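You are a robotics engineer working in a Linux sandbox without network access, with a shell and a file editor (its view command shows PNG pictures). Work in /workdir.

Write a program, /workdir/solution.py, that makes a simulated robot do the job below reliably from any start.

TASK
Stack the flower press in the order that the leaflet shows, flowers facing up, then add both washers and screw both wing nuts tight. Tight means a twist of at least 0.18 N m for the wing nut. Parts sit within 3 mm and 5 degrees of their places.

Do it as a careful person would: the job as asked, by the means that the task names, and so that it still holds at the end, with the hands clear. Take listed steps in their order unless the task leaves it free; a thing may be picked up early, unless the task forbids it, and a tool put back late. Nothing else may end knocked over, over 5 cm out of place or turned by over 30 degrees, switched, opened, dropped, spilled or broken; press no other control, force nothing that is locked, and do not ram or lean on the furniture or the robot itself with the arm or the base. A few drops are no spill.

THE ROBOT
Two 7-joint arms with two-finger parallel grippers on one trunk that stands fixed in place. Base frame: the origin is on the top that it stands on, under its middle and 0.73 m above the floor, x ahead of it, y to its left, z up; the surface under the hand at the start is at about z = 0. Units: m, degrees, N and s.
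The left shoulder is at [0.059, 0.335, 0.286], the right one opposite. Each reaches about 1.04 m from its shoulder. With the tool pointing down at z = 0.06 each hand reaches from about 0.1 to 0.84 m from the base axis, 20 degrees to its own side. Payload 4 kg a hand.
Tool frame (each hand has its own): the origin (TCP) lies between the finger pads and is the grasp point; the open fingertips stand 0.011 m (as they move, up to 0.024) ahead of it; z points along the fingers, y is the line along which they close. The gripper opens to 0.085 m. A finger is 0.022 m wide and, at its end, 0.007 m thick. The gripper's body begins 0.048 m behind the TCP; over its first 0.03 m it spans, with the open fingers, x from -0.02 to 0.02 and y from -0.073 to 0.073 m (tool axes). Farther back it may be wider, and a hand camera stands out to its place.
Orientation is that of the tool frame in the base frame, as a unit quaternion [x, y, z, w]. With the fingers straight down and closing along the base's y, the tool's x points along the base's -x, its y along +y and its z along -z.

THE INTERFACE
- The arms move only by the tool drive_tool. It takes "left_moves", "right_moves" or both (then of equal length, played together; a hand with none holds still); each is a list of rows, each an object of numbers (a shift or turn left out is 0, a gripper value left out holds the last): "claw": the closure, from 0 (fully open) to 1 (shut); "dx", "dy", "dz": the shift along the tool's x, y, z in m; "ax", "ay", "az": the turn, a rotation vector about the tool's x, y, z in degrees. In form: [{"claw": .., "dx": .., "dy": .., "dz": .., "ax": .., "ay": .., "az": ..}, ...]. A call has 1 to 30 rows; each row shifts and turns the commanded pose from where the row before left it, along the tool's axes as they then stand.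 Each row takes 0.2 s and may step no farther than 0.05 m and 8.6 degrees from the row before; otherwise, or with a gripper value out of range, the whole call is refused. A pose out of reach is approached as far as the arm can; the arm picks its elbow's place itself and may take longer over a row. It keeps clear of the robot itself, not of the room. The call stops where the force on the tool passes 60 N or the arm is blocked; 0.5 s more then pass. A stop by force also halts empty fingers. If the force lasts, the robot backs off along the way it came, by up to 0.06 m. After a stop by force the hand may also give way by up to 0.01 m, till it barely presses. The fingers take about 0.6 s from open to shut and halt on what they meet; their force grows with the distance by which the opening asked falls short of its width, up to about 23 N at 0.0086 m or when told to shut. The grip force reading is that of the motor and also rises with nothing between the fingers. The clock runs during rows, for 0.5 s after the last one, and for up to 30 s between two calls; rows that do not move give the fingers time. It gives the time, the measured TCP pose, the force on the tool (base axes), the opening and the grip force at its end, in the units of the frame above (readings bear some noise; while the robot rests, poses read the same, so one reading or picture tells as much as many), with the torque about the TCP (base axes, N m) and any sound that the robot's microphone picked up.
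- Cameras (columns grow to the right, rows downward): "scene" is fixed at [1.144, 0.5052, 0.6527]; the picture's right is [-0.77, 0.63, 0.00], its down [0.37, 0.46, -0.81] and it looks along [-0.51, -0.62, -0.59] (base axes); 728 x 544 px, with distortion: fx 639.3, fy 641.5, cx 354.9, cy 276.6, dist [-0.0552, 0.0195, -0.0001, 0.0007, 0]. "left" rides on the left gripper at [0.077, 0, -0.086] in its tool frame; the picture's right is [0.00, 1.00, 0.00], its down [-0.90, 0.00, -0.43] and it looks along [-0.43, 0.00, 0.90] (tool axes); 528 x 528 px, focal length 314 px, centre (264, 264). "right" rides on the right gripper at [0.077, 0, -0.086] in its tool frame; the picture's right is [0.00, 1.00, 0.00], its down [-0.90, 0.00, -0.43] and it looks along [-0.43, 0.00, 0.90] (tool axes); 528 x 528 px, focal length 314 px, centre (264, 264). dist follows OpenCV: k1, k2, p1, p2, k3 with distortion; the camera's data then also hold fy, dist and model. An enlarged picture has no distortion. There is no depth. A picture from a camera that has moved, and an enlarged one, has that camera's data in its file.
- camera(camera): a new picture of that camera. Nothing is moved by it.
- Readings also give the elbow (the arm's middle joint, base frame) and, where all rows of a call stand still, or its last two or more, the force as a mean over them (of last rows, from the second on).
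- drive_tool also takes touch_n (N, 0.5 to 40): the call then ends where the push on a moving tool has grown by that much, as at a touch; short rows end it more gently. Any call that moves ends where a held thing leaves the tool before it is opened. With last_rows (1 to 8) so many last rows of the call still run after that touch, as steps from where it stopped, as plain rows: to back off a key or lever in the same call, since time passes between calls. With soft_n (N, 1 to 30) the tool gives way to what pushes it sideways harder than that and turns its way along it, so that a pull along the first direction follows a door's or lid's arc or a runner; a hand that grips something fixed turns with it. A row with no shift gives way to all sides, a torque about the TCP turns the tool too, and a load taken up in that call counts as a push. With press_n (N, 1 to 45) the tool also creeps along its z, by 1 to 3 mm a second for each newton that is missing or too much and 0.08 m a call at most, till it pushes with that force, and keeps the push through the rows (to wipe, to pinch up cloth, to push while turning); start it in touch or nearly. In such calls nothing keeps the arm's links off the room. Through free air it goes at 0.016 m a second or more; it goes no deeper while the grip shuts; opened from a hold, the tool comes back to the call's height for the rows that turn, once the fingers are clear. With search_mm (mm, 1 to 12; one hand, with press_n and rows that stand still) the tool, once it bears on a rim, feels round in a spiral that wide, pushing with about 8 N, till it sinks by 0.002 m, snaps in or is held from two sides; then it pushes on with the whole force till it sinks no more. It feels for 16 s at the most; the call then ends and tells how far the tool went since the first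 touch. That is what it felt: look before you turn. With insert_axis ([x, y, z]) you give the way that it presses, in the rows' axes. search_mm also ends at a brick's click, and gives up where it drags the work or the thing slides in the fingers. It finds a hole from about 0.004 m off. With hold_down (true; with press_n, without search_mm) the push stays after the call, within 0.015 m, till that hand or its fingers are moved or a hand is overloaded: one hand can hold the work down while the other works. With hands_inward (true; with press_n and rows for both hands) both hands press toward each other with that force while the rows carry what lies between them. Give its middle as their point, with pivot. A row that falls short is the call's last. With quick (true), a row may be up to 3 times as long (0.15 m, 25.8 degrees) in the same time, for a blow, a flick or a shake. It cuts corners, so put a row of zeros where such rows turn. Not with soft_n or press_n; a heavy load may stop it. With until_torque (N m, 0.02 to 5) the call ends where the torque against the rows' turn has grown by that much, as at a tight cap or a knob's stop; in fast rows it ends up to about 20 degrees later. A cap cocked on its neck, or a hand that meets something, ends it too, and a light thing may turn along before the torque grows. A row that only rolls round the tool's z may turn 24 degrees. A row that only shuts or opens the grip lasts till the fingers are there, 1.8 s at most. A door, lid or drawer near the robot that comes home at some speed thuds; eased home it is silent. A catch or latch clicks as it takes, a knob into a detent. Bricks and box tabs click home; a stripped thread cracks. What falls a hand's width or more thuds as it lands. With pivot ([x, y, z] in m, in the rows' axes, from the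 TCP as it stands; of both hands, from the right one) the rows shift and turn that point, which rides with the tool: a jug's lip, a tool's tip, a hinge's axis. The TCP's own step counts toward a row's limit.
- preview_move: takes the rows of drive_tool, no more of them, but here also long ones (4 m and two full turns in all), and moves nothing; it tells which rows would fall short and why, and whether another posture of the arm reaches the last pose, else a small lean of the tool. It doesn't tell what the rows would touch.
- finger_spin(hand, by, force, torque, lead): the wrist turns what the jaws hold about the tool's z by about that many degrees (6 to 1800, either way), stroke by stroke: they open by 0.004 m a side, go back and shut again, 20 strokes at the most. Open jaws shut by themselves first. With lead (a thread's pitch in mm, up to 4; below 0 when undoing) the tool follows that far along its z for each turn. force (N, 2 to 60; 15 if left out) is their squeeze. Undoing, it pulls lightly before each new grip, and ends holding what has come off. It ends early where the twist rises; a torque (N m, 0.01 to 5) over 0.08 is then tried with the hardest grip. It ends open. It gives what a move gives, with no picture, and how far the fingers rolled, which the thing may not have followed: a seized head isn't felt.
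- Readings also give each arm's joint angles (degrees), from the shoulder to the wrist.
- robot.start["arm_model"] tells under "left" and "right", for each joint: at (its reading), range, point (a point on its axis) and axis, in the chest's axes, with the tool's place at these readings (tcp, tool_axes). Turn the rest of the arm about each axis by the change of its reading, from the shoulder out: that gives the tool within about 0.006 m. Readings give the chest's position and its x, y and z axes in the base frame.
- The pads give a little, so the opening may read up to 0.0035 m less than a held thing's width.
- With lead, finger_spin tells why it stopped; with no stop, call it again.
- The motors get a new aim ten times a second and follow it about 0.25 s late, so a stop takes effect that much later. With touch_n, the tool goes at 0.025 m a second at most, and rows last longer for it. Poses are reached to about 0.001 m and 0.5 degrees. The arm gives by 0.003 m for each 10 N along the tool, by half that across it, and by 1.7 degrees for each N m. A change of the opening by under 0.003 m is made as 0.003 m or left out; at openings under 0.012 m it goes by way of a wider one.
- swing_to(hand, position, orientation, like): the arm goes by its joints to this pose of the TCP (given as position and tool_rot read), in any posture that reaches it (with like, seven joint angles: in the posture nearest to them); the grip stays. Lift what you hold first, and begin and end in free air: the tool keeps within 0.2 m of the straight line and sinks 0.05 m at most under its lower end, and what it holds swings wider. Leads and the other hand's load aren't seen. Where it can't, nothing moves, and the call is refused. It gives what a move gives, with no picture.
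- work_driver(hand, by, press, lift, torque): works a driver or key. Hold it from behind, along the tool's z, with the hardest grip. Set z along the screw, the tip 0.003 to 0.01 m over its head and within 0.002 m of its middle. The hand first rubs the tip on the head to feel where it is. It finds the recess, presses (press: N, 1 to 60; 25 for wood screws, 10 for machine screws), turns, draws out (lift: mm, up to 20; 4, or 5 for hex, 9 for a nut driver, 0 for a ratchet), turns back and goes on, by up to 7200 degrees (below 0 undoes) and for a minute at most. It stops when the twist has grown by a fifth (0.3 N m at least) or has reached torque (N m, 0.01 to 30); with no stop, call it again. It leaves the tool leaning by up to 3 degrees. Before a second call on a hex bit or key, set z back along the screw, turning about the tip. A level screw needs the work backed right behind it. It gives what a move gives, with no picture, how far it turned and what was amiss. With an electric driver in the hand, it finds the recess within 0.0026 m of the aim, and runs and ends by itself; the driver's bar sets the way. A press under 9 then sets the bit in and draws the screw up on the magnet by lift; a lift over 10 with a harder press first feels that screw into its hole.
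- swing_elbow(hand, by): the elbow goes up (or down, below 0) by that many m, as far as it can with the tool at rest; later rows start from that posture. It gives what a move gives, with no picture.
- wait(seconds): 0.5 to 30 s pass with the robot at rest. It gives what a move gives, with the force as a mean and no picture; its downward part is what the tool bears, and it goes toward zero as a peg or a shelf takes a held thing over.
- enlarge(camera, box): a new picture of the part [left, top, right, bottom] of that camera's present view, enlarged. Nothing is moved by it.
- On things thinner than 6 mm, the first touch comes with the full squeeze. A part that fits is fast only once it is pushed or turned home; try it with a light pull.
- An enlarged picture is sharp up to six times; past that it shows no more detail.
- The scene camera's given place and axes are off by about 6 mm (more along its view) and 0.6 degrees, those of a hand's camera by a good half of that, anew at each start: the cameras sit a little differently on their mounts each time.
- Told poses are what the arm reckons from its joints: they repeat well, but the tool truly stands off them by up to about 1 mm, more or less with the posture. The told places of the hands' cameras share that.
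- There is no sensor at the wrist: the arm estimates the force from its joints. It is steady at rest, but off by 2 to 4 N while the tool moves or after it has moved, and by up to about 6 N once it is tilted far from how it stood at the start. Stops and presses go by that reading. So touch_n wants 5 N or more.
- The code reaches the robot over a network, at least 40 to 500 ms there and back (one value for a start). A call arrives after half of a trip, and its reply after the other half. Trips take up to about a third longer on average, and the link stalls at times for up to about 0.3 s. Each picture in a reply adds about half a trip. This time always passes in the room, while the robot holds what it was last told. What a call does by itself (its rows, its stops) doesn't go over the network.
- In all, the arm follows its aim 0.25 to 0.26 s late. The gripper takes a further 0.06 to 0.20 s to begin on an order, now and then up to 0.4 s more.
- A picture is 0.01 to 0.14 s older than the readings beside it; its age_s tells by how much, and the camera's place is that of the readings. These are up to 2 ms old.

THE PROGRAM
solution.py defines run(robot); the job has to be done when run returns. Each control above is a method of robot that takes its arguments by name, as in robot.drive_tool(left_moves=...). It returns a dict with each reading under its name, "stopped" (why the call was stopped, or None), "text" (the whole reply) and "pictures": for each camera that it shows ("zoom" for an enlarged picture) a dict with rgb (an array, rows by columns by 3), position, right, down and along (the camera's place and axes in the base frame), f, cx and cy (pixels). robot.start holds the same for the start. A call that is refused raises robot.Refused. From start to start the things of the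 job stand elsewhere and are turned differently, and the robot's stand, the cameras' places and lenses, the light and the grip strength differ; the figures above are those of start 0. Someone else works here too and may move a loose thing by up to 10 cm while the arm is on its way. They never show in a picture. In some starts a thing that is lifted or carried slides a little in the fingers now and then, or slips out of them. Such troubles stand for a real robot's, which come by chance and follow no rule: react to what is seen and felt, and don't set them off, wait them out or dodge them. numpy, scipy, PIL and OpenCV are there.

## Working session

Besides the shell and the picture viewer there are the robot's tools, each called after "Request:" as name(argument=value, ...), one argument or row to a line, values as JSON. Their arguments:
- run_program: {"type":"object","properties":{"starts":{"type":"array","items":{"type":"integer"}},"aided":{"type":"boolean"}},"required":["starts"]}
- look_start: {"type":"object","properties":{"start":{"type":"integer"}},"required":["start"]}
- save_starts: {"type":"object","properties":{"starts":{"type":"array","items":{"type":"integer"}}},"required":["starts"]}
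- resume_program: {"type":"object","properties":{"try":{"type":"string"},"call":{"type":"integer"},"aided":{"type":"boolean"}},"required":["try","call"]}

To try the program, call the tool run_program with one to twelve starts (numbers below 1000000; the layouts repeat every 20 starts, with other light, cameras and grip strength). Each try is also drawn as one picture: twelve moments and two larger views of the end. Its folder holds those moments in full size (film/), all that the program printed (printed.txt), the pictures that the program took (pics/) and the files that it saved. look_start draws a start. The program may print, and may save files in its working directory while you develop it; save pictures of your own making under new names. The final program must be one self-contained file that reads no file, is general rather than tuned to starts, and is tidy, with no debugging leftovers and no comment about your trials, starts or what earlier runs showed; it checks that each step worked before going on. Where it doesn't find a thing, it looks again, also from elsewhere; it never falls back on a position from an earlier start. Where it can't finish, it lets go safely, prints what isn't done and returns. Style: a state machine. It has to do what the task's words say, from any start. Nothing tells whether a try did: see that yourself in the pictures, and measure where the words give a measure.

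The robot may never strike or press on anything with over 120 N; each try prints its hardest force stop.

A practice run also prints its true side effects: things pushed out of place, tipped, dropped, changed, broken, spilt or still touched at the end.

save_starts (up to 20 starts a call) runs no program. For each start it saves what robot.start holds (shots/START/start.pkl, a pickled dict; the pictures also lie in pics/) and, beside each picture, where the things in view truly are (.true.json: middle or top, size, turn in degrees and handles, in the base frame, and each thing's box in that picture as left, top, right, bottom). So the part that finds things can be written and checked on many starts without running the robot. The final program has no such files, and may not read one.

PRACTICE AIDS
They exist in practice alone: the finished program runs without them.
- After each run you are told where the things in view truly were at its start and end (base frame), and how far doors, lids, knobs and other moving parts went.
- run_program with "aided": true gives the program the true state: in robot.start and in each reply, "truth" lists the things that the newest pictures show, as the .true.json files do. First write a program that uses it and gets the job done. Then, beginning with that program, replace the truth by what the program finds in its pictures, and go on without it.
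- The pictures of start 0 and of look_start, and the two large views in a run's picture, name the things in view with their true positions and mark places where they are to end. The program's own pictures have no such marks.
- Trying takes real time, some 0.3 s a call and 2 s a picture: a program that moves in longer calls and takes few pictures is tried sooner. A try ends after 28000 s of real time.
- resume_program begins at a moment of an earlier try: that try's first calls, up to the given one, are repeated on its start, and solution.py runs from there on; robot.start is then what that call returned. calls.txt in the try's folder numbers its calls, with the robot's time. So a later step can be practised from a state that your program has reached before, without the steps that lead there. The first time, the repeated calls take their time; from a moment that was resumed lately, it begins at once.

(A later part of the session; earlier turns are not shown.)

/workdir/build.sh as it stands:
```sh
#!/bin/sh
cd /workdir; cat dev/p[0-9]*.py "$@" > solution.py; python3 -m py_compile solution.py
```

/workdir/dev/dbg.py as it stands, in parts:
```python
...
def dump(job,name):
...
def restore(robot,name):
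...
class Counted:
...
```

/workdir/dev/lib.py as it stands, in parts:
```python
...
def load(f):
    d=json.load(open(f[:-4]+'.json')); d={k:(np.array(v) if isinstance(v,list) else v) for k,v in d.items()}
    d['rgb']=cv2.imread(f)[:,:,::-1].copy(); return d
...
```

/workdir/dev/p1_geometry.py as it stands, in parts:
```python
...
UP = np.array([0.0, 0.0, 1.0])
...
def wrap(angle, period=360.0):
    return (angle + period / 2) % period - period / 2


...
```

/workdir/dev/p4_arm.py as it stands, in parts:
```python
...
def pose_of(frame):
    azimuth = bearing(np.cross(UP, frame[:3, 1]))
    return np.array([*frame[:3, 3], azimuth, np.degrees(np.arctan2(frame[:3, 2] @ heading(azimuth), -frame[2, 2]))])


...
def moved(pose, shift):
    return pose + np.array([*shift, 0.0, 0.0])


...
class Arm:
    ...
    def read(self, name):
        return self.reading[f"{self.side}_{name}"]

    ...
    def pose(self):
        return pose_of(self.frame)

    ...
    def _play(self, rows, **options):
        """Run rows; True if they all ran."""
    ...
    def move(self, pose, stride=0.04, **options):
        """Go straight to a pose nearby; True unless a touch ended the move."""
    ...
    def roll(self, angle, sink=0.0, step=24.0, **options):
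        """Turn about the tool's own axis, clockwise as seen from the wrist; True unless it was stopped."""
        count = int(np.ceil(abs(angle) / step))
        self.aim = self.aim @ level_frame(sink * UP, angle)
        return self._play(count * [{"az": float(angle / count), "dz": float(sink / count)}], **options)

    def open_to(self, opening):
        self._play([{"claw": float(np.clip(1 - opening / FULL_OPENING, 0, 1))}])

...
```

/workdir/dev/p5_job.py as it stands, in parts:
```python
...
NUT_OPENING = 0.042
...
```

```bash
cd /workdir && cat dev/p5_job.py
```

```text
# ---------------------------------------------------------------- the job

LEANS = (0, 10, -10, 20, -18, 28, 36, 44)
PLATE_OPENING = 0.070
NUT_OPENING = 0.042
WING_SPAN = 0.0338
WING_TIP = 0.012


@dataclass
class Load:
    """A part in a hand: its frame in the tool frame, and where it was taken from."""
    kind: str
    arm: Arm
    frame: np.ndarray
    origin: np.ndarray


def pose_for(in_hand, goal):
    """The pose that brings a frame which rides with the tool as near as can be to a goal frame."""
    azimuth, lean = pose_of(goal @ invert(in_hand))[3:]
    return pose_with(in_hand[:3, 3], goal[:3, 3], azimuth, lean)


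def plate_grip(plate, azimuth, lean):
    """The pose in which the fingertips take a plate by the middle of its long edges."""
    thickness = THICKNESS[plate.kind]
    corner = 0.009 * abs(np.sin(np.radians(lean)))
    z = max(plate.centre[2] - min(thickness + 0.0045, 0.0095), BOARD_Z + 0.0025 + corner)
    return pose_with((0, 0, fingertip_reach(PLATE_SIZE[1])), at_height(plate.centre, z), azimuth, lean)


class Job:
    """The state machine. Each state is a method that does one step and gives the next state."""

    def __init__(self, robot):
        self.robot = robot
        self.room = Room()
        self.arms = [Arm(robot, side, self.room) for side in ("left", "right")]
        self.order, self.stacked = None, []
        self.plates, self.washers, self.nuts = [], [], []
        self.vacated = []
        self.load = None
        self.washed, self.nutted = [], []

    # -- helpers

    @property
    def stack_top(self):
        return BOARD_Z + sum(THICKNESS[kind] for kind in ["base", *self.stacked])

    def on_press(self, z, turn=0.0):
        """A level frame over the middle of the press."""
        return self.room.press @ level_frame(UP * (z - BOARD_Z), turn)

    def call_on(self, arm):
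        for other in self.arms:
            if other is not arm:
                other.park()

    def press_viewpoints(self, azimuth, lean, asides=(0.07, -0.07), depths=(0.10, 0.085)):
        """Poses from which the camera sees both bolts past the fingers and what they hold."""
        centre = self.on_press(BOLT_TOP_Z)[:3, 3]
        poses = np.array([pose_with((0.045 - 0.001 * min(lean, 0), aside, depth), centre, azimuth, lean)
                          for aside in asides for depth in depths])
        poses[:, 2] = np.maximum(poses[:, 2], CARRY_Z)
        return poses

    def sight_bolts(self, arm, view):
        """Sightings (view, end, place) of both bolt tops; looks around if the press is not where it was."""
        def guesses():
            yield self.room.press
            patch = Patch(view, self.on_press(self.stack_top), (0.4, 0.4), 0.0015)
            found = find_rectangles(patch, warmth, PLATE_SIZE, 0.3, 0.4, 5)
            for _, centre, yaw in sorted(found, key=lambda f: gap(f[1], self.room.press[:3, 3])):
                known = bearing(self.room.press[:3, 0])
                yield level_frame(centre, known + wrap(yaw - known, 180))

        for press in guesses():
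            sightings = []
            for end in (1, -1):
                guess = bolt_top(press, end)
                zoom = arm.look_closely(view, guess, 0.016) if view.sees(guess)[0] else None
                place = None if zoom is None else find_bolt(zoom, guess, 0.010)
                if place is None:
                    break
                sightings.append((zoom, end, place))
            if len(sightings) == 2 and abs(gap(sightings[0][2], sightings[1][2]) - 2 * HOLE_X) < 0.008:
                self.room.press = press_between([place for _, _, place in sightings])
                return sightings
        raise Setback("the bolts are not in sight")

    def calibrate(self, arm):
        """Find where the hand's camera sits by looking at the bolts from several sides."""
        self.call_on(arm)
        sightings, views = [], []
        first = arm.pose[3]
        for turn in (0, 90, 180, 270):
            depths = (0.11,) if turn % 180 == 0 else (0.065,)
            poses = np.vstack([self.press_viewpoints(first + turn + slack, lean, (0.0,), depths)
                               for slack in (0, 25, -25) for lean in LEANS])
            merit = np.minimum(arm.ease(poses), 0.6) - np.abs(poses[:, 4]) / 100
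            if arm.ease(poses[merit.argmax()])[0] > 0:
                views.append(poses[merit.argmax()])
        for pose in sorted(views, key=lambda p: abs(wrap(arm.posture(p)[0][6] - 170, 720))):
            arm.travel(pose)
            sightings += [(zoom, end, zoom.project(place)) for zoom, end, place in self.sight_bolts(arm, arm.look())]
        if len(sightings) < 4:
            raise Setback(f"the {arm.side} hand cannot see the press from enough sides")
        mount, press, miss = fit_mount(sightings, self.room.press)
        note('calibrated', arm.side, mount[:3, 3] * 1000, np.degrees(cv2.Rodrigues(mount[:3, :3])[0].ravel()), miss * 1000, len(sightings), press[:2, 3], bearing(press[:3, 0]))
        if miss > 0.001:
            raise Setback("the sightings of the bolts do not agree")
        arm.mount, self.room.press = mount, press

    def plan_plate(self, plate, goals):
        """The best (merit, arm, grip pose) for bringing a plate to one of the goals (frame, cost)."""
        best = (-np.inf, None, None)
        for arm, side, lean in itertools.product(self.arms, (0, 180), LEANS):
            grip = plate_grip(plate, plate.yaw + side, lean)
            taking = arm.ease([grip, raised(grip, CARRY_Z)], PLATE_OPENING).min()
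            for goal, cost in goals if taking > 0 else ():
                laid = pose_for(invert(tool_frame(grip)) @ plate.frame, goal)
                ease = min(taking, arm.ease([moved(laid, 0.004 * UP), raised(laid, CARRY_Z)], PLATE_OPENING).min(),
                           arm.ease(self.press_viewpoints(*laid[3:])).max() + 0.1)
                merit = min(ease, 0.7) - abs(lean) / 60 - 0.1 * (lean < 0) - cost - 0.05 * arm.parked
                if ease > 0 and merit > best[0]:
                    best = (merit, arm, grip)
        return best

    def stack_goals(self, kind):
        top = self.stack_top + THICKNESS[kind]
        same_way = kind == "spacer" or not any(k in FLOWERS for k in self.stacked)
        return [(self.on_press(top), 0.0), (self.on_press(top, 180.0), 0.0 if same_way else 2.0)]

    def resting_goals(self, kind):
        """Free places on the rails from which a plate can be brought to the press."""
        goals = []
        for place in self.vacated:
            plate = Plate(kind, place @ level_frame(THICKNESS[kind] * UP, 0.0))
            if not any(plate.overlaps(other, 0.02) for other in self.plates):
                merit = self.plan_plate(plate, self.stack_goals(kind))[0]
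                if np.isfinite(merit):
                    goals += [(plate.frame @ level_frame(0 * UP, turn), 0.7 - merit) for turn in (0.0, 180.0)]
        return goals

    def fit_plate(self, arm, view, frame, spread, close):
        frame, support = fit_outline([view], plate_outline(False), frame, spread, (0.007, 0.004, 0.002))
        holes = [hole for hole in apply(frame, [(HOLE_X, 0, 0), (-HOLE_X, 0, 0)]) if close and view.sees(hole)[0]]
        views = [view] + [arm.look_closely(view, hole, 0.012) for hole in holes]
        frame, support = fit_outline(views, plate_outline(True), frame, spread, (0.002, 0.001))
        show(views, plate_outline(True)[0], frame, support)
        return frame, share(support)

    # -- states

    def take_plate(self):
        kind = self.order[len(self.stacked)]
        plans = [(*self.plan_plate(p, self.stack_goals(kind)), p) for p in self.plates if p.kind == kind]
        _, arm, grip, plate = max(plans, key=lambda plan: plan[0])
        then = self.thread_plate
        if arm is None:
            then = self.lay_aside
            plans = [(*self.plan_plate(p, self.resting_goals(kind)), p) for p in self.plates if p.kind == kind]
            _, arm, grip, plate = max(plans, key=lambda plan: plan[0])
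        if arm is None:
            raise Setback(f"the {kind} is out of reach")
        if arm.mount is None:
            self.calibrate(arm)
        self.call_on(arm)
        note('take', kind, arm.side, grip)
        arm.open_to(PLATE_OPENING)
        arm.travel(raised(grip, CARRY_Z))
        view = arm.look()
        frame, support = self.fit_plate(arm, view, plate.frame, (0.005, 0.005, 0.0005, 0.005, 0.005, 0.05), False)
        note('plate', (frame[:3, 3] - plate.centre) * 1000, bearing(frame[:3, 0]) - plate.yaw, support)
        plate.frame = frame
        grip = plate_grip(plate, grip[3] + wrap(plate.yaw - grip[3], 180), grip[4])
        arm.move(moved(grip, 0.02 * UP))
        if not arm.move(grip, touch_n=6):
            raise Setback("the fingers met something")
        arm.open_to(0.0)
        rep(arm, 'gripped')
        if abs(arm.opening - PLATE_SIZE[1] + 0.0015) > 0.003:
            raise Setback("missed")
        self.vacated.append(level_frame(at_height(plate.centre, RAIL_Z), plate.yaw))
        self.plates = [p for p in self.plates if p is not plate]
        self.load = Load(kind, arm, invert(arm.frame) @ plate.frame, plate.frame)
        arm.move(moved(grip, 0.01 * UP), stride=0.005)
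        return then

    def lay_aside(self):
        load, arm = self.load, self.load.arm
        options = [(pose_for(load.frame, goal), goal, cost) for goal, cost in self.resting_goals(load.kind)]
        laid, goal, _ = max(options, key=lambda o: min(arm.ease([o[0], raised(o[0], CARRY_Z)], PLATE_OPENING).min(), 0.7) - o[2])
        arm.travel(raised(laid, CARRY_Z))
        arm.move(moved(laid, 0.012 * UP))
        arm.move(moved(laid, -0.002 * UP), touch_n=5)
        rep(arm, 'aside')
        self.load = None
        arm.open_to(PLATE_OPENING)
        arm.move(raised(laid, CARRY_Z))
        self.plates.append(Plate(load.kind, goal))
        return self.take_plate

    def thread_plate(self):
        load, arm = self.load, self.load.arm
        thickness = THICKNESS[load.kind]
        options = []
        for goal, cost in self.stack_goals(load.kind):
            laid = pose_for(load.frame, goal)
            poses = self.press_viewpoints(*laid[3:])
            ease = arm.ease(poses)
            least = min(ease.max() + 0.1, arm.ease([moved(laid, 0.004 * UP), raised(laid, CARRY_Z)], PLATE_OPENING).min())
            options.append((min(least, 0.7) - cost - 10 * (least < -0.1), poses[ease.argmax()], goal))
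        _, viewpoint, goal = max(options, key=lambda o: o[0])
        turn = 0.0 if goal[:3, 0] @ self.room.press[:3, 0] > 0 else 180.0
        arm.travel(viewpoint)
        view = arm.look()
        before = self.room.press
        self.sight_bolts(arm, view)
        note('press', (self.room.press - before)[:2, 3] * 1000, bearing(self.room.press[:3, 0]) - bearing(before[:3, 0]))
        frame, support = self.fit_plate(arm, view, view.tool @ load.frame, (0.005, 0.002, 0.003, 0.02, 0.1, 0.03), True)
        slid = invert(load.frame) @ invert(view.tool) @ frame
        note('in hand', slid[:3, 3] * 1000, np.degrees(cv2.Rodrigues(slid[:3, :3])[0].ravel()), support)
        load.frame = invert(view.tool) @ frame
        above = pose_for(load.frame, self.on_press(BOLT_TOP_Z + thickness + 0.002, turn))
        aim = arm.close_in(above)
        arm.move(moved(aim, -0.007 * UP), stride=0.003)
        rep(arm, 'entered')
        view = arm.look()
        frame, support = self.fit_plate(arm, view, view.tool @ load.frame, (0.005, 0.002, 0.003, 0.02, 0.1, 0.03), False)
        slid = invert(load.frame) @ invert(view.tool) @ frame
        note('entered', slid[:3, 3] * 1000, np.degrees(cv2.Rodrigues(slid[:3, :3])[0].ravel()), support)
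        tips = apply(tool_frame(above), box_corners((-0.009, 0.009), [0], [fingertip_reach(PLATE_SIZE[1])]))[:, 2].min()
        depth = min(tips, BOLT_TOP_Z + 0.002) - self.stack_top - 0.001
        arm.move(moved(above, -depth * UP), touch_n=6)
        rep(arm, 'down')
        self.load = None
        arm.open_to(PLATE_OPENING)
        arm.move(raised(above, CARRY_Z + 0.015))
        view = arm.look()
        self.stacked.append(load.kind)
        goal = self.on_press(self.stack_top, turn)
        frame, support = self.fit_plate(arm, view, goal, (0.003, 0.003, 0.005, 0.03, 0.05, 0.03), False)
        slid = invert(goal) @ frame
        note('laid', slid[:3, 3] * 1000, np.degrees(cv2.Rodrigues(slid[:3, :3])[0].ravel()), support)
        if load.kind != "spacer" and sum(k in FLOWERS for k in self.stacked) == 1:
            self.room.press = self.on_press(BOARD_Z, turn)
        return self.take_plate if len(self.stacked) < len(self.order) else self.take_washer

    # -- washers

    def choose(self, options):
        """The (arm, poses, ...) whose poses the arm takes best; options are (cost, opening, arm, poses, ...)."""
        def merit(option):
            cost, opening, arm, poses = option[:4]
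            ease = arm.ease(poses, opening).min()
            return min(ease, 0.7) - cost - 0.05 * arm.parked - 0.1 * (arm.mount is None) - 10 * (ease < 0)

        best = max(options, key=merit, default=None)
        if best is None or merit(best) < -5:
            raise Setback("no arm can get there")
        return best[2:]

    def over_bolt(self, end, point_in_tool, azimuth, lean):
        """The pose that holds a point of the tool on a bolt's top, and the one from which both are seen."""
        top = bolt_top(self.room.press, end)
        return [pose_with(point_in_tool, top, azimuth, lean), moved(pose_with(point_in_tool + (0.028, 0, 0), top, azimuth, lean), 0.02 * UP)]

    def take_washer(self):
        place = at_height(self.washers[0], RAIL_Z + WASHER_THICKNESS)
        tip = np.array([0, 0, fingertip_reach(0.018)])
        end = -1 if 1 in self.washed else 1
        along = bearing(self.room.board[:3, 1])
        options = []
        for arm, azimuth, lean in itertools.product(self.arms, (along, along + 180), (0, 10, -10, 20)):
            grip = pose_with(tip, at_height(place, RAIL_Z - 0.0035), azimuth, lean)
            if any(arm.ease(self.over_bolt(end, tip, a, lean)).min() > 0.1 for a in range(0, 360, 30)):
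                options.append((abs(lean) / 60, 0.036, arm, [grip, raised(grip, CARRY_Z)]))
        arm, (grip, hover) = self.choose(options)
        if arm.mount is None:
            self.calibrate(arm)
        self.call_on(arm)
        arm.open_to(0.036)
        arm.travel(moved(hover, -0.03 * heading(hover[3])))
        view = arm.look()
        zoom = arm.look_closely(view, place, 0.025)
        found, score = seek(zoom, WASHER_OUTLINE, place, 0.012, 0.00015)
        note('washer', (found - place) * 1000, score)
        grip = moved(grip, found - place)
        arm.move(moved(grip, 0.02 * UP))
        aim = arm.close_in(moved(grip, 0.007 * UP), (0.0,))
        if not arm.move(moved(aim, -0.007 * UP), touch_n=6):
            raise Setback("the fingers met something")
        arm.open_to(0.0)
        rep(arm, 'gripped')
        self.washers.pop(0)
        self.load = Load("washer", arm, invert(arm.frame) @ level_frame(found, grip[3]), found)
        arm.move(moved(grip, 0.01 * UP), stride=0.005)
        return self.thread_washer

    def fit_washer(self, zoom, in_hand):
        frame, support = fit_outline([zoom], WASHER_OUTLINE, zoom.tool @ in_hand, (0.002, 0.001, 0.002, 0.05, 0.1, 1e-4),
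                                     (0.003, 0.0015, 0.0007))
        show([zoom], WASHER_OUTLINE[0], frame, support)
        return invert(zoom.tool) @ frame, share(support)

    def thread_washer(self):
        load, arm = self.load, self.load.arm
        end = -1 if 1 in self.washed else 1
        azimuth, lean = arm.pose[3:]
        _, (_, viewpoint) = self.choose([(abs(turn) / 1000, 0.018, arm, self.over_bolt(end, load.frame[:3, 3], azimuth + turn, lean))
                                         for turn in range(-180, 180, 15)])
        arm.travel(raised(viewpoint, max(viewpoint[2], CARRY_Z)))
        view = arm.look()
        guess = bolt_top(self.room.press, end)
        zoom = arm.look_closely(view, [guess, apply(view.tool, load.frame[:3, 3])], 0.014)
        top = find_bolt(zoom, guess, 0.009)
        frame, support = self.fit_washer(zoom, load.frame)
        slid = invert(load.frame) @ frame
        note('in hand', slid[:3, 3] * 1000, np.degrees(cv2.Rodrigues(slid[:3, :3])[0].ravel()), support, (top - guess) * 1000)
        load.frame = frame
        above = pose_with(frame[:3, 3], top + (WASHER_THICKNESS + 0.0015) * UP, *viewpoint[3:])
        aim = arm.close_in(above, (0.008, 0.004, 0.0))
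        zoom = arm.look_closely(view, apply(view.tool, load.frame[:3, 3]), 0.014)
        arm.move(moved(aim, -0.0055 * UP), touch_n=5)
        rep(arm, 'entered')
        zoom = arm.look_closely(view, apply(view.tool, load.frame[:3, 3]), 0.014)
        frame, support = self.fit_washer(zoom, load.frame)
        slid = invert(load.frame) @ frame
        note('entered', slid[:3, 3] * 1000, np.degrees(cv2.Rodrigues(slid[:3, :3])[0].ravel()), support)
        self.load = None
        arm.open_to(0.036)
        arm.move(raised(viewpoint, CARRY_Z))
        view = arm.look()
        zoom = arm.look_closely(view, top, 0.02)
        found, score = seek(zoom, WASHER_OUTLINE, at_height(top, self.stack_top + WASHER_THICKNESS), 0.005, 0.00015)
        note('washer laid', (found - top) * 1000, score)
        self.washed.append(end)
        return self.take_washer if len(self.washed) < 2 else self.take_nut

    # -- wing nuts

    def sight_nut(self, arm, view, guess):
        found = find_nuts(view, level_frame(at_height(guess, BOARD_Z), 0.0), (0.1, 0.1))
        if not found:
            raise Setback("the nut is not where it was")
        nut = found[0][1]
        zoom = arm.look_closely(view, apply(nut, WING_TIP * UP), 0.024)
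        nut = find_nuts(zoom, level_frame(at_height(apply(nut, 0.009 * UP), BOARD_Z), 0.0), (0.04, 0.04), 0.0006)[0][1]
        lying = tilt_of(nut) > 45
        nut, support = fit_nut(zoom, nut, (0.003, 0.0003, 0.003, 0.03, 0.15, 0.15) if lying else (0.003, 0.003, 0.0003, 0.01, 0.01, 0.15))
        note('nut', apply(nut, 0.009 * UP), bearing(nut[:3, 0]), tilt_of(nut), nut[2, 0], support)
        return nut

    def lying_grip(self, nut, lean):
        place = apply(nut, WING_TIP * UP)
        pose = pose_with((-0.003, 0, fingertip_reach(WING_SPAN) - 0.005), place, bearing(nut[:3, 2]), lean)
        lowest = apply(tool_frame(pose), box_corners((-0.009, 0.009), [0], [fingertip_reach(WING_SPAN)]))[:, 2].min()
        return moved(pose, (BOARD_Z + 0.0005 - lowest) * UP)

    def standing_places(self):
        spots = [apply(self.room.board, (u, v, 0)) for u in (-0.19, -0.135, -0.09, 0.09, 0.135, 0.19) for v in (-0.11, -0.06, -0.01, 0.13)]
        return [s for s in spots if gap(s, self.room.press[:3, 3]) > 0.125]

    def take_nut(self):
        nut = self.nuts[0]
        options = []
        for arm, lean in itertools.product(self.arms, (0,)):
            grip = self.lying_grip(nut, lean)
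            options.append(((lean + 8) / 40, NUT_OPENING, arm, [grip, raised(grip, CARRY_Z)]))
        arm, (grip, hover) = self.choose(options)
        if arm.mount is None:
            self.calibrate(arm)
        self.call_on(arm)
        arm.open_to(NUT_OPENING)
        arm.travel(hover)
        nut = self.sight_nut(arm, arm.look(), nut[:3, 3])
        grip = self.lying_grip(nut, grip[4])
        aim = arm.close_in(moved(grip, 0.016 * UP), (0.0,))
        arm.move(moved(aim, -0.02 * UP), touch_n=5)
        rep(arm, 'touched')
        note('vs grip', (arm.pose - grip)[:3] * 1000)
        arm.move(raised(aim, arm.pose[2] + 0.0005))
        rep(arm, 'backed')
        arm.open_to(0.0)
        rep(arm, 'gripped')
        self.nuts.pop(0)
        self.load = Load("nut", arm, invert(arm.frame) @ nut, nut)
        arm.move(moved(grip, 0.01 * UP), stride=0.005)
        return self.stand_nut

    def stand_nut(self):
        load, arm = self.load, self.load.arm
        arm.move(raised(pose_of(arm.aim), CARRY_Z))
        view = arm.look()
        zoom = arm.look_closely(view, apply(view.tool @ load.frame, 0.009 * UP), 0.022)
        frame, support = fit_nut(zoom, zoom.tool @ load.frame, (0.002, 0.002, 0.002, 0.2, 0.1, 0.1))
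        slid = invert(load.frame) @ invert(zoom.tool) @ frame
        note('in hand', slid[:3, 3] * 1000, np.degrees(cv2.Rodrigues(slid[:3, :3])[0].ravel()), support)
        load.frame = invert(zoom.tool) @ frame
        options = []
        for spot, azimuth, lean in itertools.product(self.standing_places(), range(0, 360, 30), (52, 58)):
            pose = pose_with(apply(load.frame, WING_TIP * UP), spot, azimuth, lean)
            pose[2] += BOARD_Z - apply(tool_frame(pose) @ load.frame, nut_bodies()[0])[:, 2].min()
            options.append(((58 - lean) / 20 + gap(spot, arm.pose) / 5, NUT_OPENING, arm, [pose, raised(pose, CARRY_Z)], spot))
        _, (pose, hover), spot = self.choose(options)
        note('stand at', pose, tilt_of(tool_frame(pose) @ load.frame))
        arm.travel(hover)
        arm.move(moved(pose, 0.008 * UP))
        arm.move(moved(pose, -0.004 * UP), touch_n=5)
        rep(arm, 'set down')
        note('vs plan', (arm.pose - pose)[:3] * 1000)
        arm.look_closely(view, apply(view.tool @ load.frame, 0.009 * UP), 0.022)
        self.load = None
        arm.open_to(NUT_OPENING + 0.005)
        arm.look_closely(view, apply(view.tool @ load.frame, 0.009 * UP), 0.03)
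        arm.move(hover)
        self.standing = level_frame(spot, pose[3] + 90)
        return self.lift_nut

    def standing_grip(self, nut, turn):
        return pose_with((0, 0, fingertip_reach(WING_SPAN) - 0.008), apply(nut, WING_TIP * UP), bearing(nut[:3, 0]) + turn)

    def lift_nut(self):
        nut = self.standing
        end = -1 if 1 in self.nutted else 1
        options = []
        for arm, turn in itertools.product(self.arms, (90, -90)):
            grip = self.standing_grip(nut, turn)
            if self.screwing_azimuth(arm, end)[1] > 0:
                options.append((0.0, NUT_OPENING, arm, [grip, raised(grip, CARRY_Z)]))
        arm, (grip, hover) = self.choose(options)
        if arm.mount is None:
            self.calibrate(arm)
        self.call_on(arm)
        arm.open_to(NUT_OPENING)
        arm.travel(hover)
        nut = self.sight_nut(arm, arm.look(), nut[:3, 3])
        if tilt_of(nut) > 45:
            raise Setback("the nut did not stay up")
        grip = self.standing_grip(nut, 90 if heading(bearing(nut[:3, 0]) + 90) @ heading(grip[3]) > 0 else -90)
        arm.close_in(grip, (0.02, 0.008, 0.0))
        arm.open_to(0.0)
        rep(arm, 'gripped')
        self.load = Load("nut", arm, invert(arm.frame) @ nut, nut)
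        arm.move(moved(grip, 0.01 * UP), stride=0.005)
        return self.start_nut

    def screwing_azimuth(self, arm, end):
        """Where a stroke of half a turn begins best on a bolt, and how easily the arm takes it."""
        top = bolt_top(self.room.press, end)
        ease = arm.ease(np.array([(*at_height(top, BOLT_TOP_Z + 0.02), azimuth, 0.0) for azimuth in range(0, 360, 10)]), NUT_OPENING)
        strokes = np.minimum(np.min([np.roll(ease, k) for k in range(-1, 21)], axis=0), 2.0)
        return 10.0 * strokes.argmax(), strokes.max()

    def start_nut(self):
        load, arm = self.load, self.load.arm
        end = -1 if 1 in self.nutted else 1
        azimuth = self.screwing_azimuth(arm, end)[0]
        viewpoint = self.over_bolt(end, load.frame[:3, 3], azimuth, 0.0)[1]
        arm.travel(raised(viewpoint, max(viewpoint[2], CARRY_Z)))
        view = arm.look()
        guess = bolt_top(self.room.press, end)
        top = find_bolt(arm.look_closely(view, guess, 0.014), guess, 0.009)
        zoom = arm.look_closely(view, apply(view.tool @ load.frame, 0.007 * UP), 0.018)
        frame, support = fit_nut(zoom, zoom.tool @ load.frame, (0.001, 0.002, 0.002, 0.1, 0.03, 0.05))
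        slid = invert(load.frame) @ invert(zoom.tool) @ frame
        note('in hand', slid[:3, 3] * 1000, np.degrees(cv2.Rodrigues(slid[:3, :3])[0].ravel()), support, (top - guess) * 1000)
        load.frame = invert(zoom.tool) @ frame
        note('nut in tool', load.frame[:3, 3] * 1000, load.frame[:3, 2])
        self.top, self.view = top, view
        self.above = pose_with(load.frame[:3, 3], top + 0.0015 * UP, azimuth)
        self.aim = arm.close_in(self.above, (0.008, 0.004, 0.0))
        return None
```

```bash
cd /workdir && for f in dbg e4 e5 e6 e7 lib; do echo "### $f"; cat dev/$f.py; done; cat emb.sh; cat /tmp/h.py; ls runs
```

```text
### dbg
# dev only
import pickle,time
np.set_printoptions(precision=4,suppress=True,linewidth=200)
def swivel(a):
    fr=a.frame; w=fr[:3,3]-a.lengths[2]*fr[:3,2]; line=unit(w-a.shoulder); top=unit(UP-line[2]*line); e=np.array(a.read('elbow'))-a.shoulder
    return np.degrees(np.arctan2(e@(a.outward*np.cross(top,line)),e@top))
def rep(a,tag=''):
    p=a.pose; q=np.array(a.read('joint angles')); sw=swivel(a)
    print(tag,a.side[0],'t',a.reading['clock'],'p',p[:3],p[3:].round(1),'err',((a.frame-a.aim)[:3,3]*1000).round(1),'F',a.read('ft_force'),'T',a.read('torque'),'w',a.opening,a.read('grip_force'),'sw %.0f'%sw,'q',q.round(),(a.reading['stopped'] or '')[:90],flush=True)
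def note(*a): print('  ',*[np.round(x,3) if isinstance(x,(float,np.ndarray)) else x for x in a],flush=True)
_n=[0]
def show(views,pts,frame,support=None):
    _n[0]+=1; ims=[]
    for v in views:
        im=np.clip(v.rgb*(0.6+0.4*v.clear[...,None]),0,255).astype(np.uint8)[:,:,::-1].copy()
        for i,u in enumerate(v.project(apply(frame,pts))):
            s=1 if support is None else support[i]
            if abs(u).max()<5000: cv2.circle(im,(int((u[0]-.5)*16),int((u[1]-.5)*16)),16,(0,255,0) if s==1 else (0,0,255) if s==0 else (255,0,0),-1,cv2.LINE_AA,4)
        ims.append(im)
    cv2.imwrite('fit%03d.jpg'%_n[0],np.hstack(ims))
def truth_survey(job,truth):
    job.plates=[]
    for t in truth:
        n=t['name']; c=np.array(t['centre'])
        if 'leaflet' in n: job.room.leaflet=level_frame(at_height(c,0)+0.0965*heading(t['yaw']-90),t['yaw'])
        elif n=='press base': job.room.press=level_frame(at_height(c,BOARD_Z),t['yaw'])
        elif n=='washer': job.washers.append(c)
        elif n=='wing nut': job.nuts.append((c,t['yaw']))
        else:
            k='spacer' if 'spacer' in n else 'lid' if 'lid' in n else n.split()[0]
            job.plates.append(Plate(k,level_frame(at_height(c,t['foot_top_z'][0]+THICKNESS[k]),t['yaw'])))
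    job.order=['spacer','fern','spacer','poppy','spacer','marigold','spacer','lavender','spacer','lid']
def dump(job,name):
    r=job.robot; job.robot=None
    for a in job.arms: a.robot=None
    st={k:v for k,v in job.__dict__.items() if k not in('arms','room','load','view')}
    st['load']=None if job.load is None else (job.load.kind,job.arms.index(job.load.arm),job.load.frame,job.load.origin)
    arms=[{k:v for k,v in a.__dict__.items() if k!='room'} for a in job.arms]
    for a in arms: a['reading']={k:v for k,v in a['reading'].items() if k!='pictures'}
    st['plates']=[p.__dict__ for p in job.plates]
    pickle.dump((st,arms,job.room.__dict__),open(name,'wb'))
    job.robot=r
    for a in job.arms: a.robot=r
def restore(robot,name):
    st,arms,room=pickle.load(open(name,'rb'))
    job=Job.__new__(Job); job.__dict__.update(st); job.robot=robot; job.room=Room(); job.room.__dict__.update(room)
    job.plates=[Plate(**p) for p in st['plates']]; job.arms=[]
    for d in arms:
        a=Arm.__new__(Arm); a.__dict__.update(d); a.robot=robot; a.room=job.room; job.arms.append(a)
    if st['load']: k,i,f,o=st['load']; job.load=Load(k,job.arms[i],f,o)
    return job

class Counted:
    def __init__(s,r): s.r=r; s.n=0; s.start=r.start; s.Refused=r.Refused
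    def __getattr__(s,k):
        f=getattr(s.r,k)
        def g(**kw): s.n+=1; s.last=f(**kw); return s.last
        return g
### e4
def run(robot):
    robot=Counted(robot); job=Job(robot)
    for a in job.arms: a.park(True)
    r=robot.camera(camera='scene'); sv=View(r['pictures']['scene']); job.room.board=b=find_board(sv)
    truth_survey(job,r['truth']); job.room.leaflet=find_leaflet(sv,b); T=job.nuts; job.nuts=[]
    Z=[View(robot.enlarge(camera='scene',box=box_around(sv,apply(b,box_corners((-s*0.09,s*0.39),(-0.17,0.17),[0])),0.01))['pictures']['zoom']) for s in (1,-1)]
    robot.enlarge(camera='scene',box=box_around(sv,apply(leaflet_sheet(job.room.leaflet),box_corners((-0.21,0.21),(-0.152,0.152),[0])),0.015))
    for c,yaw in T:
        n=max([n for z in Z for n in find_nuts(z,level_frame(at_height(c,BOARD_Z),0),(0.08,0.08))],key=lambda n:n[0])[1]
        n[:2,3]+=(c-apply(n,0.009*UP))[:2]; job.nuts.append(n)
    state=job.take_plate
    while state:
        print('STATE',state.__name__,'call',robot.n,flush=True); dump(job,'job%d.pkl'%robot.n)
        state=state()
    print('END call',robot.n); dump(job,'job%d.pkl'%robot.n)
### e5
def truth(robot):
    for t in robot.last.get('truth',[]):
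        if ('nut' in t['name'] and t['centre'][2]>0.04) or 'base' in t['name']: print('    ',{k:v for k,v in t.items() if k not in('box','size')})
def stand(job,nut):
    def lying_grip(nut,turn):
        return pose_with((0.008*(1 if turn==0 else -1),0,fingertip_reach(0.034)),at_height(apply(nut,WING_TIP*UP),BOARD_Z+0.0012),bearing(nut[:3,2])+turn)
    options=[(turn/1000,NUT_OPENING,arm,[lying_grip(nut,turn),raised(lying_grip(nut,turn),CARRY_Z)],turn) for arm in job.arms for turn in (0,180)]
    arm,(grip,hover),turn=job.choose(options)
    job.call_on(arm)
    arm.open_to(NUT_OPENING); arm.travel(hover)
    nut=job.sight_nut(arm,arm.look(),nut[:3,3])
    grip=lying_grip(nut,turn)
    arm.move(moved(grip,0.016*UP)); arm.move(grip,touch_n=5); rep(arm,'down')
    arm._play([{'claw':1-w/0.085} for w in (0.034,0.030,0.026,0.022,0.018)]); rep(arm,'18'); arm.move(moved(grip,0.005*UP)); arm.open_to(0); rep(arm,'shut')
    arm.open_to(0.017); arm.open_to(NUT_OPENING); rep(arm,'open')
    arm.move(hover)
    return arm,job.sight_nut(arm,arm.look(),nut[:3,3])
def lift(job,arm,nut):
    az=arm.pose[3]
    grip=pose_with((0,0,fingertip_reach(0.013)),at_height(nut[:3,3],BOARD_Z+0.003),az+wrap(bearing(nut[:3,0])-az,180))
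    arm.open_to(0.028)
    arm.close_in(grip,(0.024,0.0)); arm.open_to(0); rep(arm,'gripped')
    job.load=Load('nut',arm,invert(arm.frame)@nut,nut)
    arm.move(moved(grip, 0.01 * UP), stride=0.005)
def run(robot):
    robot=Counted(robot); job=restore(robot,'emb.pkl')
    arm,nut=stand(job,job.nuts.pop(0))
    for k in range(3):
        while tilt_of(nut)>20: arm,nut=stand(job,nut)
        lift(job,arm,nut)
        try: job.start_nut(); break
        except Setback as e:
            rep(arm,'LOST'); print(arm.reading['stopped'], arm.reading.get('sound'), arm.reading['text'][-400:])
            arm.open_to(NUT_OPENING); arm.move(raised(arm.pose,0.16)); v=arm.look(); 
            T=[t for t in robot.last['truth'] if 'nut' in t['name']]; print(T)
            nut=job.sight_nut(arm,v,min(T,key=lambda t:gap(t['centre'],arm.pose))['centre'])
    view=job.view; del job.view
    print('CALL',robot.n); dump(job,'job%d.pkl'%robot.n)
    def zoom(): arm.look_closely(view, apply(view.tool @ job.load.frame, 0.004 * UP), 0.022); truth(robot)
    zoom()
    arm.move(moved(job.aim,-0.008*UP),touch_n=5); rep(arm,'touch'); zoom()
    arm._play([{}]*4,press_n=6); rep(arm,'press'); zoom()
    for k in range(3):
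        arm.aim=arm.frame
        arm.roll(180,step=15,press_n=6); rep(arm,'rolled'); zoom()
        arm.aim=arm.frame
        arm.open_to(NUT_OPENING); rep(arm,'open'); zoom()
        arm.roll(-180); arm.open_to(0); rep(arm,'shut')
    print('CALL',robot.n); dump(job,'job%d.pkl'%robot.n)
### e6
def tr(robot,p):
    T=[t for t in robot.last.get('truth',[]) if 'nut' in t['name'] and gap(t['centre'],p)<0.06]
    return [(t['centre'],t['yaw'],t['tilt']) for t in T]
def run(robot):
    robot=Counted(robot); job=restore(robot,'emb.pkl')
    nut=job.nuts[0]; arm=job.arms[1]; job.call_on(arm); home=np.array([0.62,-0.09,0.008])
    def lying_grip(nut,turn,h):
        return pose_with((0.006*(1 if turn==0 else -1),0,fingertip_reach(0.034)),at_height(apply(nut,WING_TIP*UP),BOARD_Z+h),bearing(nut[:3,2])+turn)
    def st(tag):
        robot.enlarge(camera='right',box=[180,230,348,398])
        print('     ',tag,'z %.1f'%((arm.pose[2]-0.032)*1000),'w %.1f'%(arm.opening*1000),'F',arm.read('ft_force'),tr(robot,arm.pose),flush=True)
    def claws(ws): arm._play([{'claw':1-w/0.085} for w in ws])
    arm.open_to(NUT_OPENING); arm.travel(raised(lying_grip(nut,0,0),CARRY_Z))
    nut=job.sight_nut(arm,arm.look(),nut[:3,3])
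    for rec in 'BABABABABA':
        if tilt_of(nut)<30:
            az=arm.pose[3]+wrap(bearing(nut[:3,0])-arm.pose[3],180)
            d=heading(az+90); d=d*np.sign(d@(home-nut[:3,3]))
            p=pose_with((0,0,0.024),at_height(nut[:3,3]-d*0.014,BOARD_Z+0.012),az)
            arm.open_to(0.0); arm.travel(raised(p,CARRY_Z)); arm.move(p); arm.move(moved(p,d*0.026)); arm.open_to(NUT_OPENING); arm.move(raised(p,CARRY_Z))
            nut=job.sight_nut(arm,arm.look(),nut[:3,3]+d*0.01)
            if tilt_of(nut)<30: continue
        print('RECIPE',rec,tr(robot,nut[:3,3]))
        options=[(abs(wrap(lying_grip(nut,turn,0)[3]-arm.pose[3]))/1000,NUT_OPENING,arm,[lying_grip(nut,turn,0.0015),raised(lying_grip(nut,turn,0),CARRY_Z)],turn) for turn in (0,180)]
        _,(grip,hover),turn=job.choose(options); fwd=heading(bearing(nut[:3,2]))
        arm.travel(hover); aim=arm.close_in(moved(grip,0.016*UP),(0.0,)); arm.move(moved(aim,-0.016*UP),touch_n=5)
        grip=pose_of(arm.aim); print('      z %.1f'%((arm.pose[2]-0.0307)*1000))
        if rec=='A':
            arm.open_to(0); st('shut')
            arm.move(moved(grip,-0.009*fwd-0.002*UP),stride=0.003); st('drag')
            arm.aim=arm.frame; arm.move(moved(arm.pose,0.001*UP))
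        else:
            claws([0.018]); st('18')
            arm.move(moved(grip,0.006*UP)); st('up')
            arm.open_to(0); st('shut')
        arm.open_to(0.017); arm.open_to(NUT_OPENING); arm.move(hover)
        nut=job.sight_nut(arm,arm.look(),nut[:3,3]); print('   RESULT',tr(robot,nut[:3,3]))
### e7
def run(robot):
    robot=Counted(robot); job=restore(robot,'emb.pkl'); arm=job.load.arm
    def st(tag):
        r=arm.reading; T=r.get('truth')
        if not T: T=robot.enlarge(camera='right',box=[150,200,378,428])['truth']
        T=[(t['name'][-4:],t['centre'],t['yaw']) for t in T if ('nut' in t['name'] and t['centre'][2]>0.04) or 'base' in t['name']]
        print(tag,'n',robot.n,'t',r['clock'],arm.pose[:3]*1000,'az %.1f'%arm.pose[3],'F',arm.read('ft_force'),'Tz',arm.read('torque')[2],'w',arm.opening,T,(r['stopped'] or '')[:70],r.get('sound') or '',flush=True)
    arm.open_to(NUT_OPENING); arm._play([{'dz':-0.007}]); arm.aim=arm.frame
    p=np.array([*job.top[:2],0.0945,130,0]); arm.move(p); arm.open_to(0); st('grip')
    for k in range(16):
        done=arm.roll(180,sink=0.0005,step=15,until_torque=0.32); st('stroke %d'%k)
        t0=arm.read('torque')[2]; arm.open_to(NUT_OPENING); print('    twist %.2f'%(t0-arm.read('torque')[2]))
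        if not done and k>8: break
        p[2]-=0.0005
        arm.roll(wrap(130-arm.pose[3]-90)*-1-90); arm.move(p); arm.open_to(0)
    dump(job,'job%d.pkl'%robot.n); print('CALL',robot.n)
    arm.open_to(0); st('shut')
    for k in range(10):
        arm.roll(5); t0=arm.read('torque')[2]; st('step')
        if k%2: arm.open_to(0.03); print('    twist %.2f'%(t0-arm.read('torque')[2])); arm.open_to(0)
### lib
import json,sys,glob,pickle,time,os
_d='/workdir/dev'
for _f in sorted(glob.glob(_d+'/p[0-9]*.py')): exec(compile(open(_f).read(),_f,'exec'))
np.set_printoptions(precision=4,suppress=True,linewidth=170)
sys.path.insert(0,_d+'/..')
from mont import mont
def load(f):
    d=json.load(open(f[:-4]+'.json')); d={k:(np.array(v) if isinstance(v,list) else v) for k,v in d.items()}
    d['rgb']=cv2.imread(f)[:,:,::-1].copy(); return d
def bgr(a): return np.clip(a,0,255).astype(np.uint8)[:,:,::-1].copy()
def draw(im,view,pts,col=(0,255,0),r=1):
    for u in view.project(np.asarray(pts)): 
        if abs(u).max()<5000: cv2.circle(im,(int((u[0]-.5)*16),int((u[1]-.5)*16)),r*16,col,-1,cv2.LINE_AA,4)
def things(i):
    th={}
    for c in ['scene','left','right']:
        for x in json.load(open(f'shots/{i}/pics/000_{c}.true.json'))['things']: th[(x['name'],tuple(x.get('centre',[0])))]=x
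    return list(th.values())
STARTS=sorted(int(f.split('/')[1]) for f in glob.glob('shots/*/start.pkl'))
exec(open(_d+'/dbg.py').read())
def layout(i):
    """offline Job for layout i, from the saved truth"""
    i=33 if i==13 else i
    class R: start=pickle.load(open(f'shots/{i}/start.pkl','rb'))
    job=Job(R); T=things(i)
    for k in STARTS:
        if k%20==i%20 and k!=i: T=T+[t for t in things(k) if not any(t['name']==u['name'] and gap(t.get('centre',[9,9]),u.get('centre',[0,0]))<0.01 for u in T)]
    truth_survey(job,[t for t in T if any(w in t['name'] for w in ('press','spacer','blotter','washer','nut')) and 'centre' in t])
    v=View(R.start['pictures']['scene']); job.room.board=find_board(v)
    if job.room.leaflet is None: job.room.leaflet=find_leaflet(v,job.room.board)
    return job
def terms(self,poses,opening=FULL_OPENING):
    import inspect
    poses = np.atleast_2d(poses)
    joints, elbow, wrist = self.posture(poses)
    slack = np.minimum(joints - self.limits[:, 0], self.limits[:, 1] - joints) - JOINT_MARGIN
    spheres = hand_spheres(opening)
    hand = poses[:, None, :3] + np.einsum("nij,kj->nki", tool_axes(poses[:, 3], poses[:, 4]), spheres[:, :3])
    links = np.stack([a + t * (b - a) for a, b in ((self.shoulder, elbow), (elbow, wrist)) for t in np.linspace(0.25, 1, 6)], axis=1)
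    for k in range(len(poses)):
        w=(self.room.to_work(hand[k])-spheres[:,3])[2:]
        print('   ',self.side[0],poses[k].round(3),'q',joints[k].round(),'slack %.0f'%slack[k].min(),'span %.3f'%np.linalg.norm(wrist[k]-self.shoulder),'work %.3f(%d)'%(w.min(),w.argmin()+2),'leaf %.3f'%(self.room.to_leaflet(hand[k])-spheres[:,3]).min(),'links %.3f'%np.minimum(self.room.to_work(links[k]),self.room.to_leaflet(links[k])).min(),'ease %.2f'%self.ease(poses[k],opening)[0])
#!/bin/bash
# emb.sh pickle -> dev/_emb.py
python - "$1" <<'P'
import sys,base64,zlib
b=base64.b64encode(zlib.compress(open(sys.argv[1],'rb').read())).decode()
open('/workdir/dev/_emb.py','w').write("import base64,zlib\nopen('emb.pkl','wb').write(zlib.decompress(base64.b64decode('%s')))\n"%b)
print(len(b))
P
exec(open('dev/lib.py').read())
def plan(job,end):
    room=job.room; best=(-9,)
    top=bolt_top(room.press,end); inward=bearing(end*room.press[:3,0])
    for screw,hold in (job.arms,job.arms[::-1]):
        for turn,lean in [(0,l) for l in (30,38,46,54)]+[(180,-l) for l in (10,18,26,34)]:
            for x in (0.066,0.05):
                pose=pose_with((0,0,fingertip_reach(0.055)),apply(job.on_press(0.054),(-end*x,0,0)),inward+turn,lean)
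                room.busy=None
                e=hold.ease([pose,raised(pose,CARRY_Z+0.01)],0.07).min()
                room.busy=(hold,*hold.body(pose[None],0.055))
                ease=screw.ease(np.array([(*at_height(top,0.092),a,0.0) for a in range(0,360,10)]),0.042)
                strokes=np.min([np.roll(ease,k) for k in range(-1,21)],axis=0)
                m=min(e,strokes.max())
                if m>best[0]: best=(round(m,2),round(e,2),round(strokes.max(),2),screw.side,turn,lean,x,strokes.argmax()*10)
    room.busy=None
    return best
for i in range(20):
    job=layout(i); print(i,job.room.press[:2,3],bearing(job.room.press[:3,0]).__round__(),[plan(job,e) for e in (1,-1)])
002_start0
003_start0
005_start0
006_start0
006_start1
007_start1
008_start1
009_start1
009_start10
009_start8
010_start1
011_start1
012_start1
013_start1
014_start1
015_start1
016_start1
017_start1
018_start1
```

```bash
cd /workdir && cut -c1-260 runs/018_start1/printed.txt | head -60; ls runs/018_start1 | head -20; tail -3 runs/018_start1/calls.txt | cut -c1-200; sed -n 445,449p runs/018_start1/calls.txt | cut -c1-200
```

```text
grip n 4 t 581.7 [500.8  99.5  94.7] az 130.3 F [1.4, -0.9, 0.0] Tz -0.09 w 0.0129 [('base', [0.548, 0.054, 0.041], 135.0), (' nut', [0.501, 0.1, 0.079], 152.0)]  
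stroke 0 n 5 t 585.2 [500.7  98.9  94.2] az -49.5 F [0.3, -1.7, -1.3] Tz -0.21 w 0.0124 [('base', [0.547, 0.052, 0.041], 135.0), (' nut', [0.501, 0.099, 0.079], -27.0)]  
    twist -0.05
stroke 1 n 10 t 595.9 [500.6  99.5  94.3] az -49.7 F [1.2, -0.5, -1.1] Tz -0.13 w 0.0124 [('base', [0.546, 0.052, 0.041], 134.0), (' nut', [0.5, 0.1, 0.078], 153.0)]  
    twist -0.02
stroke 2 n 15 t 606.5 [500.9  99.3  94. ] az -50.1 F [1.7, -2.4, -0.7] Tz -0.13 w 0.0124 [('base', [0.546, 0.05, 0.041], 133.0), (' nut', [0.501, 0.099, 0.078], -28.0)]  
    twist -0.07
stroke 3 n 20 t 617.0 [500.8  99.3  94.5] az -49.8 F [1.1, -1.6, -0.8] Tz 0.05 w 0.0124 [('base', [0.544, 0.051, 0.041], 132.0), (' nut', [0.5, 0.1, 0.077], 152.0)]  
    twist -0.01
stroke 4 n 25 t 628.6 [500.4  99.5  94.3] az -50.1 F [0.5, -2.6, 0.2] Tz -0.1 w 0.0124 [('base', [0.543, 0.048, 0.041], 130.0), (' nut', [0.501, 0.099, 0.077], -28.0)]  
    twist -0.08
stroke 5 n 30 t 639.1 [500.5  99.9  94.5] az -49.5 F [1.3, -0.4, -0.3] Tz -0.15 w 0.0124 [('base', [0.541, 0.048, 0.041], 129.0), (' nut', [0.5, 0.1, 0.076], 153.0)]  
    twist 0.03
stroke 6 n 35 t 651.2 [500.8  99.5  94. ] az -49.5 F [0.5, -1.8, -0.8] Tz -0.23 w 0.0124 [('base', [0.541, 0.047, 0.041], 128.0), (' nut', [0.501, 0.1, 0.076], -27.0)]  
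    twist -0.06
stroke 7 n 40 t 661.3 [500.7 100.   94.6] az -50.1 F [0.9, -1.7, 0.2] Tz -0.23 w 0.0124 [('base', [0.54, 0.047, 0.041], 127.0), (' nut', [0.501, 0.1, 0.076], 152.0)]  
    twist -0.17
stroke 8 n 45 t 671.8 [500.5 100.4  94.3] az -50.1 F [1.9, -2.5, 0.1] Tz -0.15 w 0.0124 [('base', [0.539, 0.046, 0.041], 125.0), (' nut', [0.501, 0.1, 0.075], -28.0)]  
    twist 0.08
stroke 9 n 50 t 681.4 [500.9  99.2  95. ] az 84.1 F [-0.5, -2.1, -0.4] Tz -0.19 w 0.0129 [('base', [0.539, 0.045, 0.041], 125.0), (' nut', [0.501, 0.099, 0.075], -75.0)] stopped in row 4 (right hand): the torque grew by the amount asked; th 
    twist -0.06
CALL 51
shut n 52 t 684.4 [500.8  99.2  94.8] az 84.1 F [-0.1, -1.5, -0.6] Tz -0.11 w 0.0129 [('base', [0.539, 0.045, 0.041], 125.0), (' nut', [0.501, 0.099, 0.075], -75.0)]  
step n 53 t 685.4 [501.4  99.3  94.7] az 79.3 F [-0.3, -2.2, -0.1] Tz 0.12 w 0.0124 [('base', [0.537, 0.043, 0.041], 122.0), (' nut', [0.501, 0.099, 0.075], -78.0)]  
step n 54 t 686.5 [501.2  99.5  94.7] az 74.4 F [1.1, -1.8, -1.0] Tz 0.12 w 0.0124 [('base', [0.533, 0.041, 0.041], 119.0), (' nut', [0.501, 0.099, 0.075], -83.0)]  
    twist 0.13
step n 57 t 690.2 [501.6  99.3  94.7] az 69.3 F [0.0, -1.7, -1.4] Tz -0.11 w 0.0124 [('base', [0.53, 0.039, 0.041], 115.0), (' nut', [0.501, 0.099, 0.075], -88.0)]  
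step n 58 t 691.3 [500.7  99.9  94.8] az 64.3 F [1.9, -0.7, -0.3] Tz 0.19 w 0.0129 [('base', [0.524, 0.038, 0.041], 111.0), (' nut', [0.5, 0.099, 0.075], -93.0)]  
    twist 0.13
step n 61 t 694.9 [500.8 100.1  94.7] az 59.3 F [1.9, -1.4, -0.6] Tz -0.08 w 0.0129 [('base', [0.519, 0.036, 0.041], 106.0), (' nut', [0.501, 0.1, 0.075], -98.0)]  
step n 62 t 695.9 [501.2  99.8  94.8] az 54.4 F [3.4, 0.1, -1.0] Tz 0.17 w 0.0129 [('base', [0.518, 0.036, 0.041], 105.0), (' nut', [0.501, 0.1, 0.075], -102.0)]  
    twist 0.28
step n 65 t 699.6 [501.4  99.7  94.5] az 49.5 F [2.0, -2.6, 0.5] Tz 0.03 w 0.0129 [('base', [0.519, 0.036, 0.041], 105.0), (' nut', [0.501, 0.099, 0.075], -107.0)]  
step n 66 t 700.6 [501.9  99.7  94.5] az 44.6 F [3.0, -2.9, -0.6] Tz 0.19 w 0.0129 [('base', [0.519, 0.036, 0.041], 105.0), (' nut', [0.502, 0.099, 0.075], -112.0)]  
    twist 0.28
step n 69 t 704.6 [501.7  98.9  94.6] az 39.7 F [2.1, -1.9, 0.4] Tz 0.2 w 0.0129 [('base', [0.519, 0.036, 0.041], 105.0), (' nut', [0.502, 0.099, 0.075], -116.0)]  
step n 70 t 705.7 [501.5  98.9  94.7] az 34.6 F [2.9, -1.8, 0.3] Tz 0.28 w 0.0129 [('base', [0.519, 0.036, 0.041], 105.0), (' nut', [0.502, 0.099, 0.075], -121.0)]  
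    twist 0.34
calls.txt
emb.pkl
film
film.png
job51.pkl
printed.txt
solution.py
466 705.7 s drive_tool
467 707.1 s drive_tool
468 708.6 s drive_tool
445 679.2 s drive_tool
446 681.4 s drive_tool
447 683.0 s drive_tool
448 684.4 s drive_tool
449 685.4 s drive_tool
```

```bash
cd /workdir && cat > dev/e8.py <<'E'
def run(robot):
    robot=Counted(robot); job=restore(robot,'emb.pkl'); arm=job.load.arm
    def st(tag,pic=True):
        r=arm.reading; T=r.get('truth')
        if not T: T=robot.enlarge(camera='right',box=[150,200,378,428])['truth'] if pic else []
        T=[(t['name'][-4:],t['centre'],t['yaw']) for t in T if ('nut' in t['name'] and t['centre'][2]>0.04) or 'base' in t['name']]
        print(tag,'n',robot.n,'t',r['clock'],arm.pose[:3]*1000,'az %.1f'%arm.pose[3],'lag %.2f'%wrap(arm.pose[3]-pose_of(arm.aim)[3]),'F',arm.read('ft_force'),'Tz',arm.read('torque')[2],'w',arm.opening,T,(r['stopped'] or '')[:70],r.get('sound') or '',flush=True)
    arm.open_to(NUT_OPENING); arm._play([{'dz':-0.007}]); arm.aim=arm.frame
    p=np.array([*job.top[:2],0.0945,130,0]); arm.move(p); arm.open_to(0); st('grip')
    for k in range(16):
        arm.move(moved(p,-0.005*UP)); st(' pressed',False)
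        done=arm.roll(180,step=15,until_torque=0.32); st('stroke %d'%k)
        t0=arm.read('torque')[2]
        if not done and k>7: break
        q=pose_of(arm.aim); q[:3]=p[:3]; arm.move(q); arm.open_to(NUT_OPENING); st('   open',False)
        p[2]-=0.0005
        arm.roll(wrap(130-arm.pose[3]-90)*-1-90); arm.move(p); arm.open_to(0)
    q=pose_of(arm.aim); q[:3]=p[:3]; arm.move(q); arm.open_to(NUT_OPENING); st('   open',False)
    dump(job,'job%d.pkl'%robot.n); print('CALL',robot.n)
    q[3]+=10; arm.move(q); arm.open_to(0); st('shut')
    arm.move(moved(q,-0.0075*UP)); st(' pressed',False)
    for k in range(22):
        arm.roll(5); st('step')
E
./emb.sh runs/018_start1/emb.pkl; ./build.sh dev/dbg.py dev/_emb.py dev/e8.py
```

```text
6100
```

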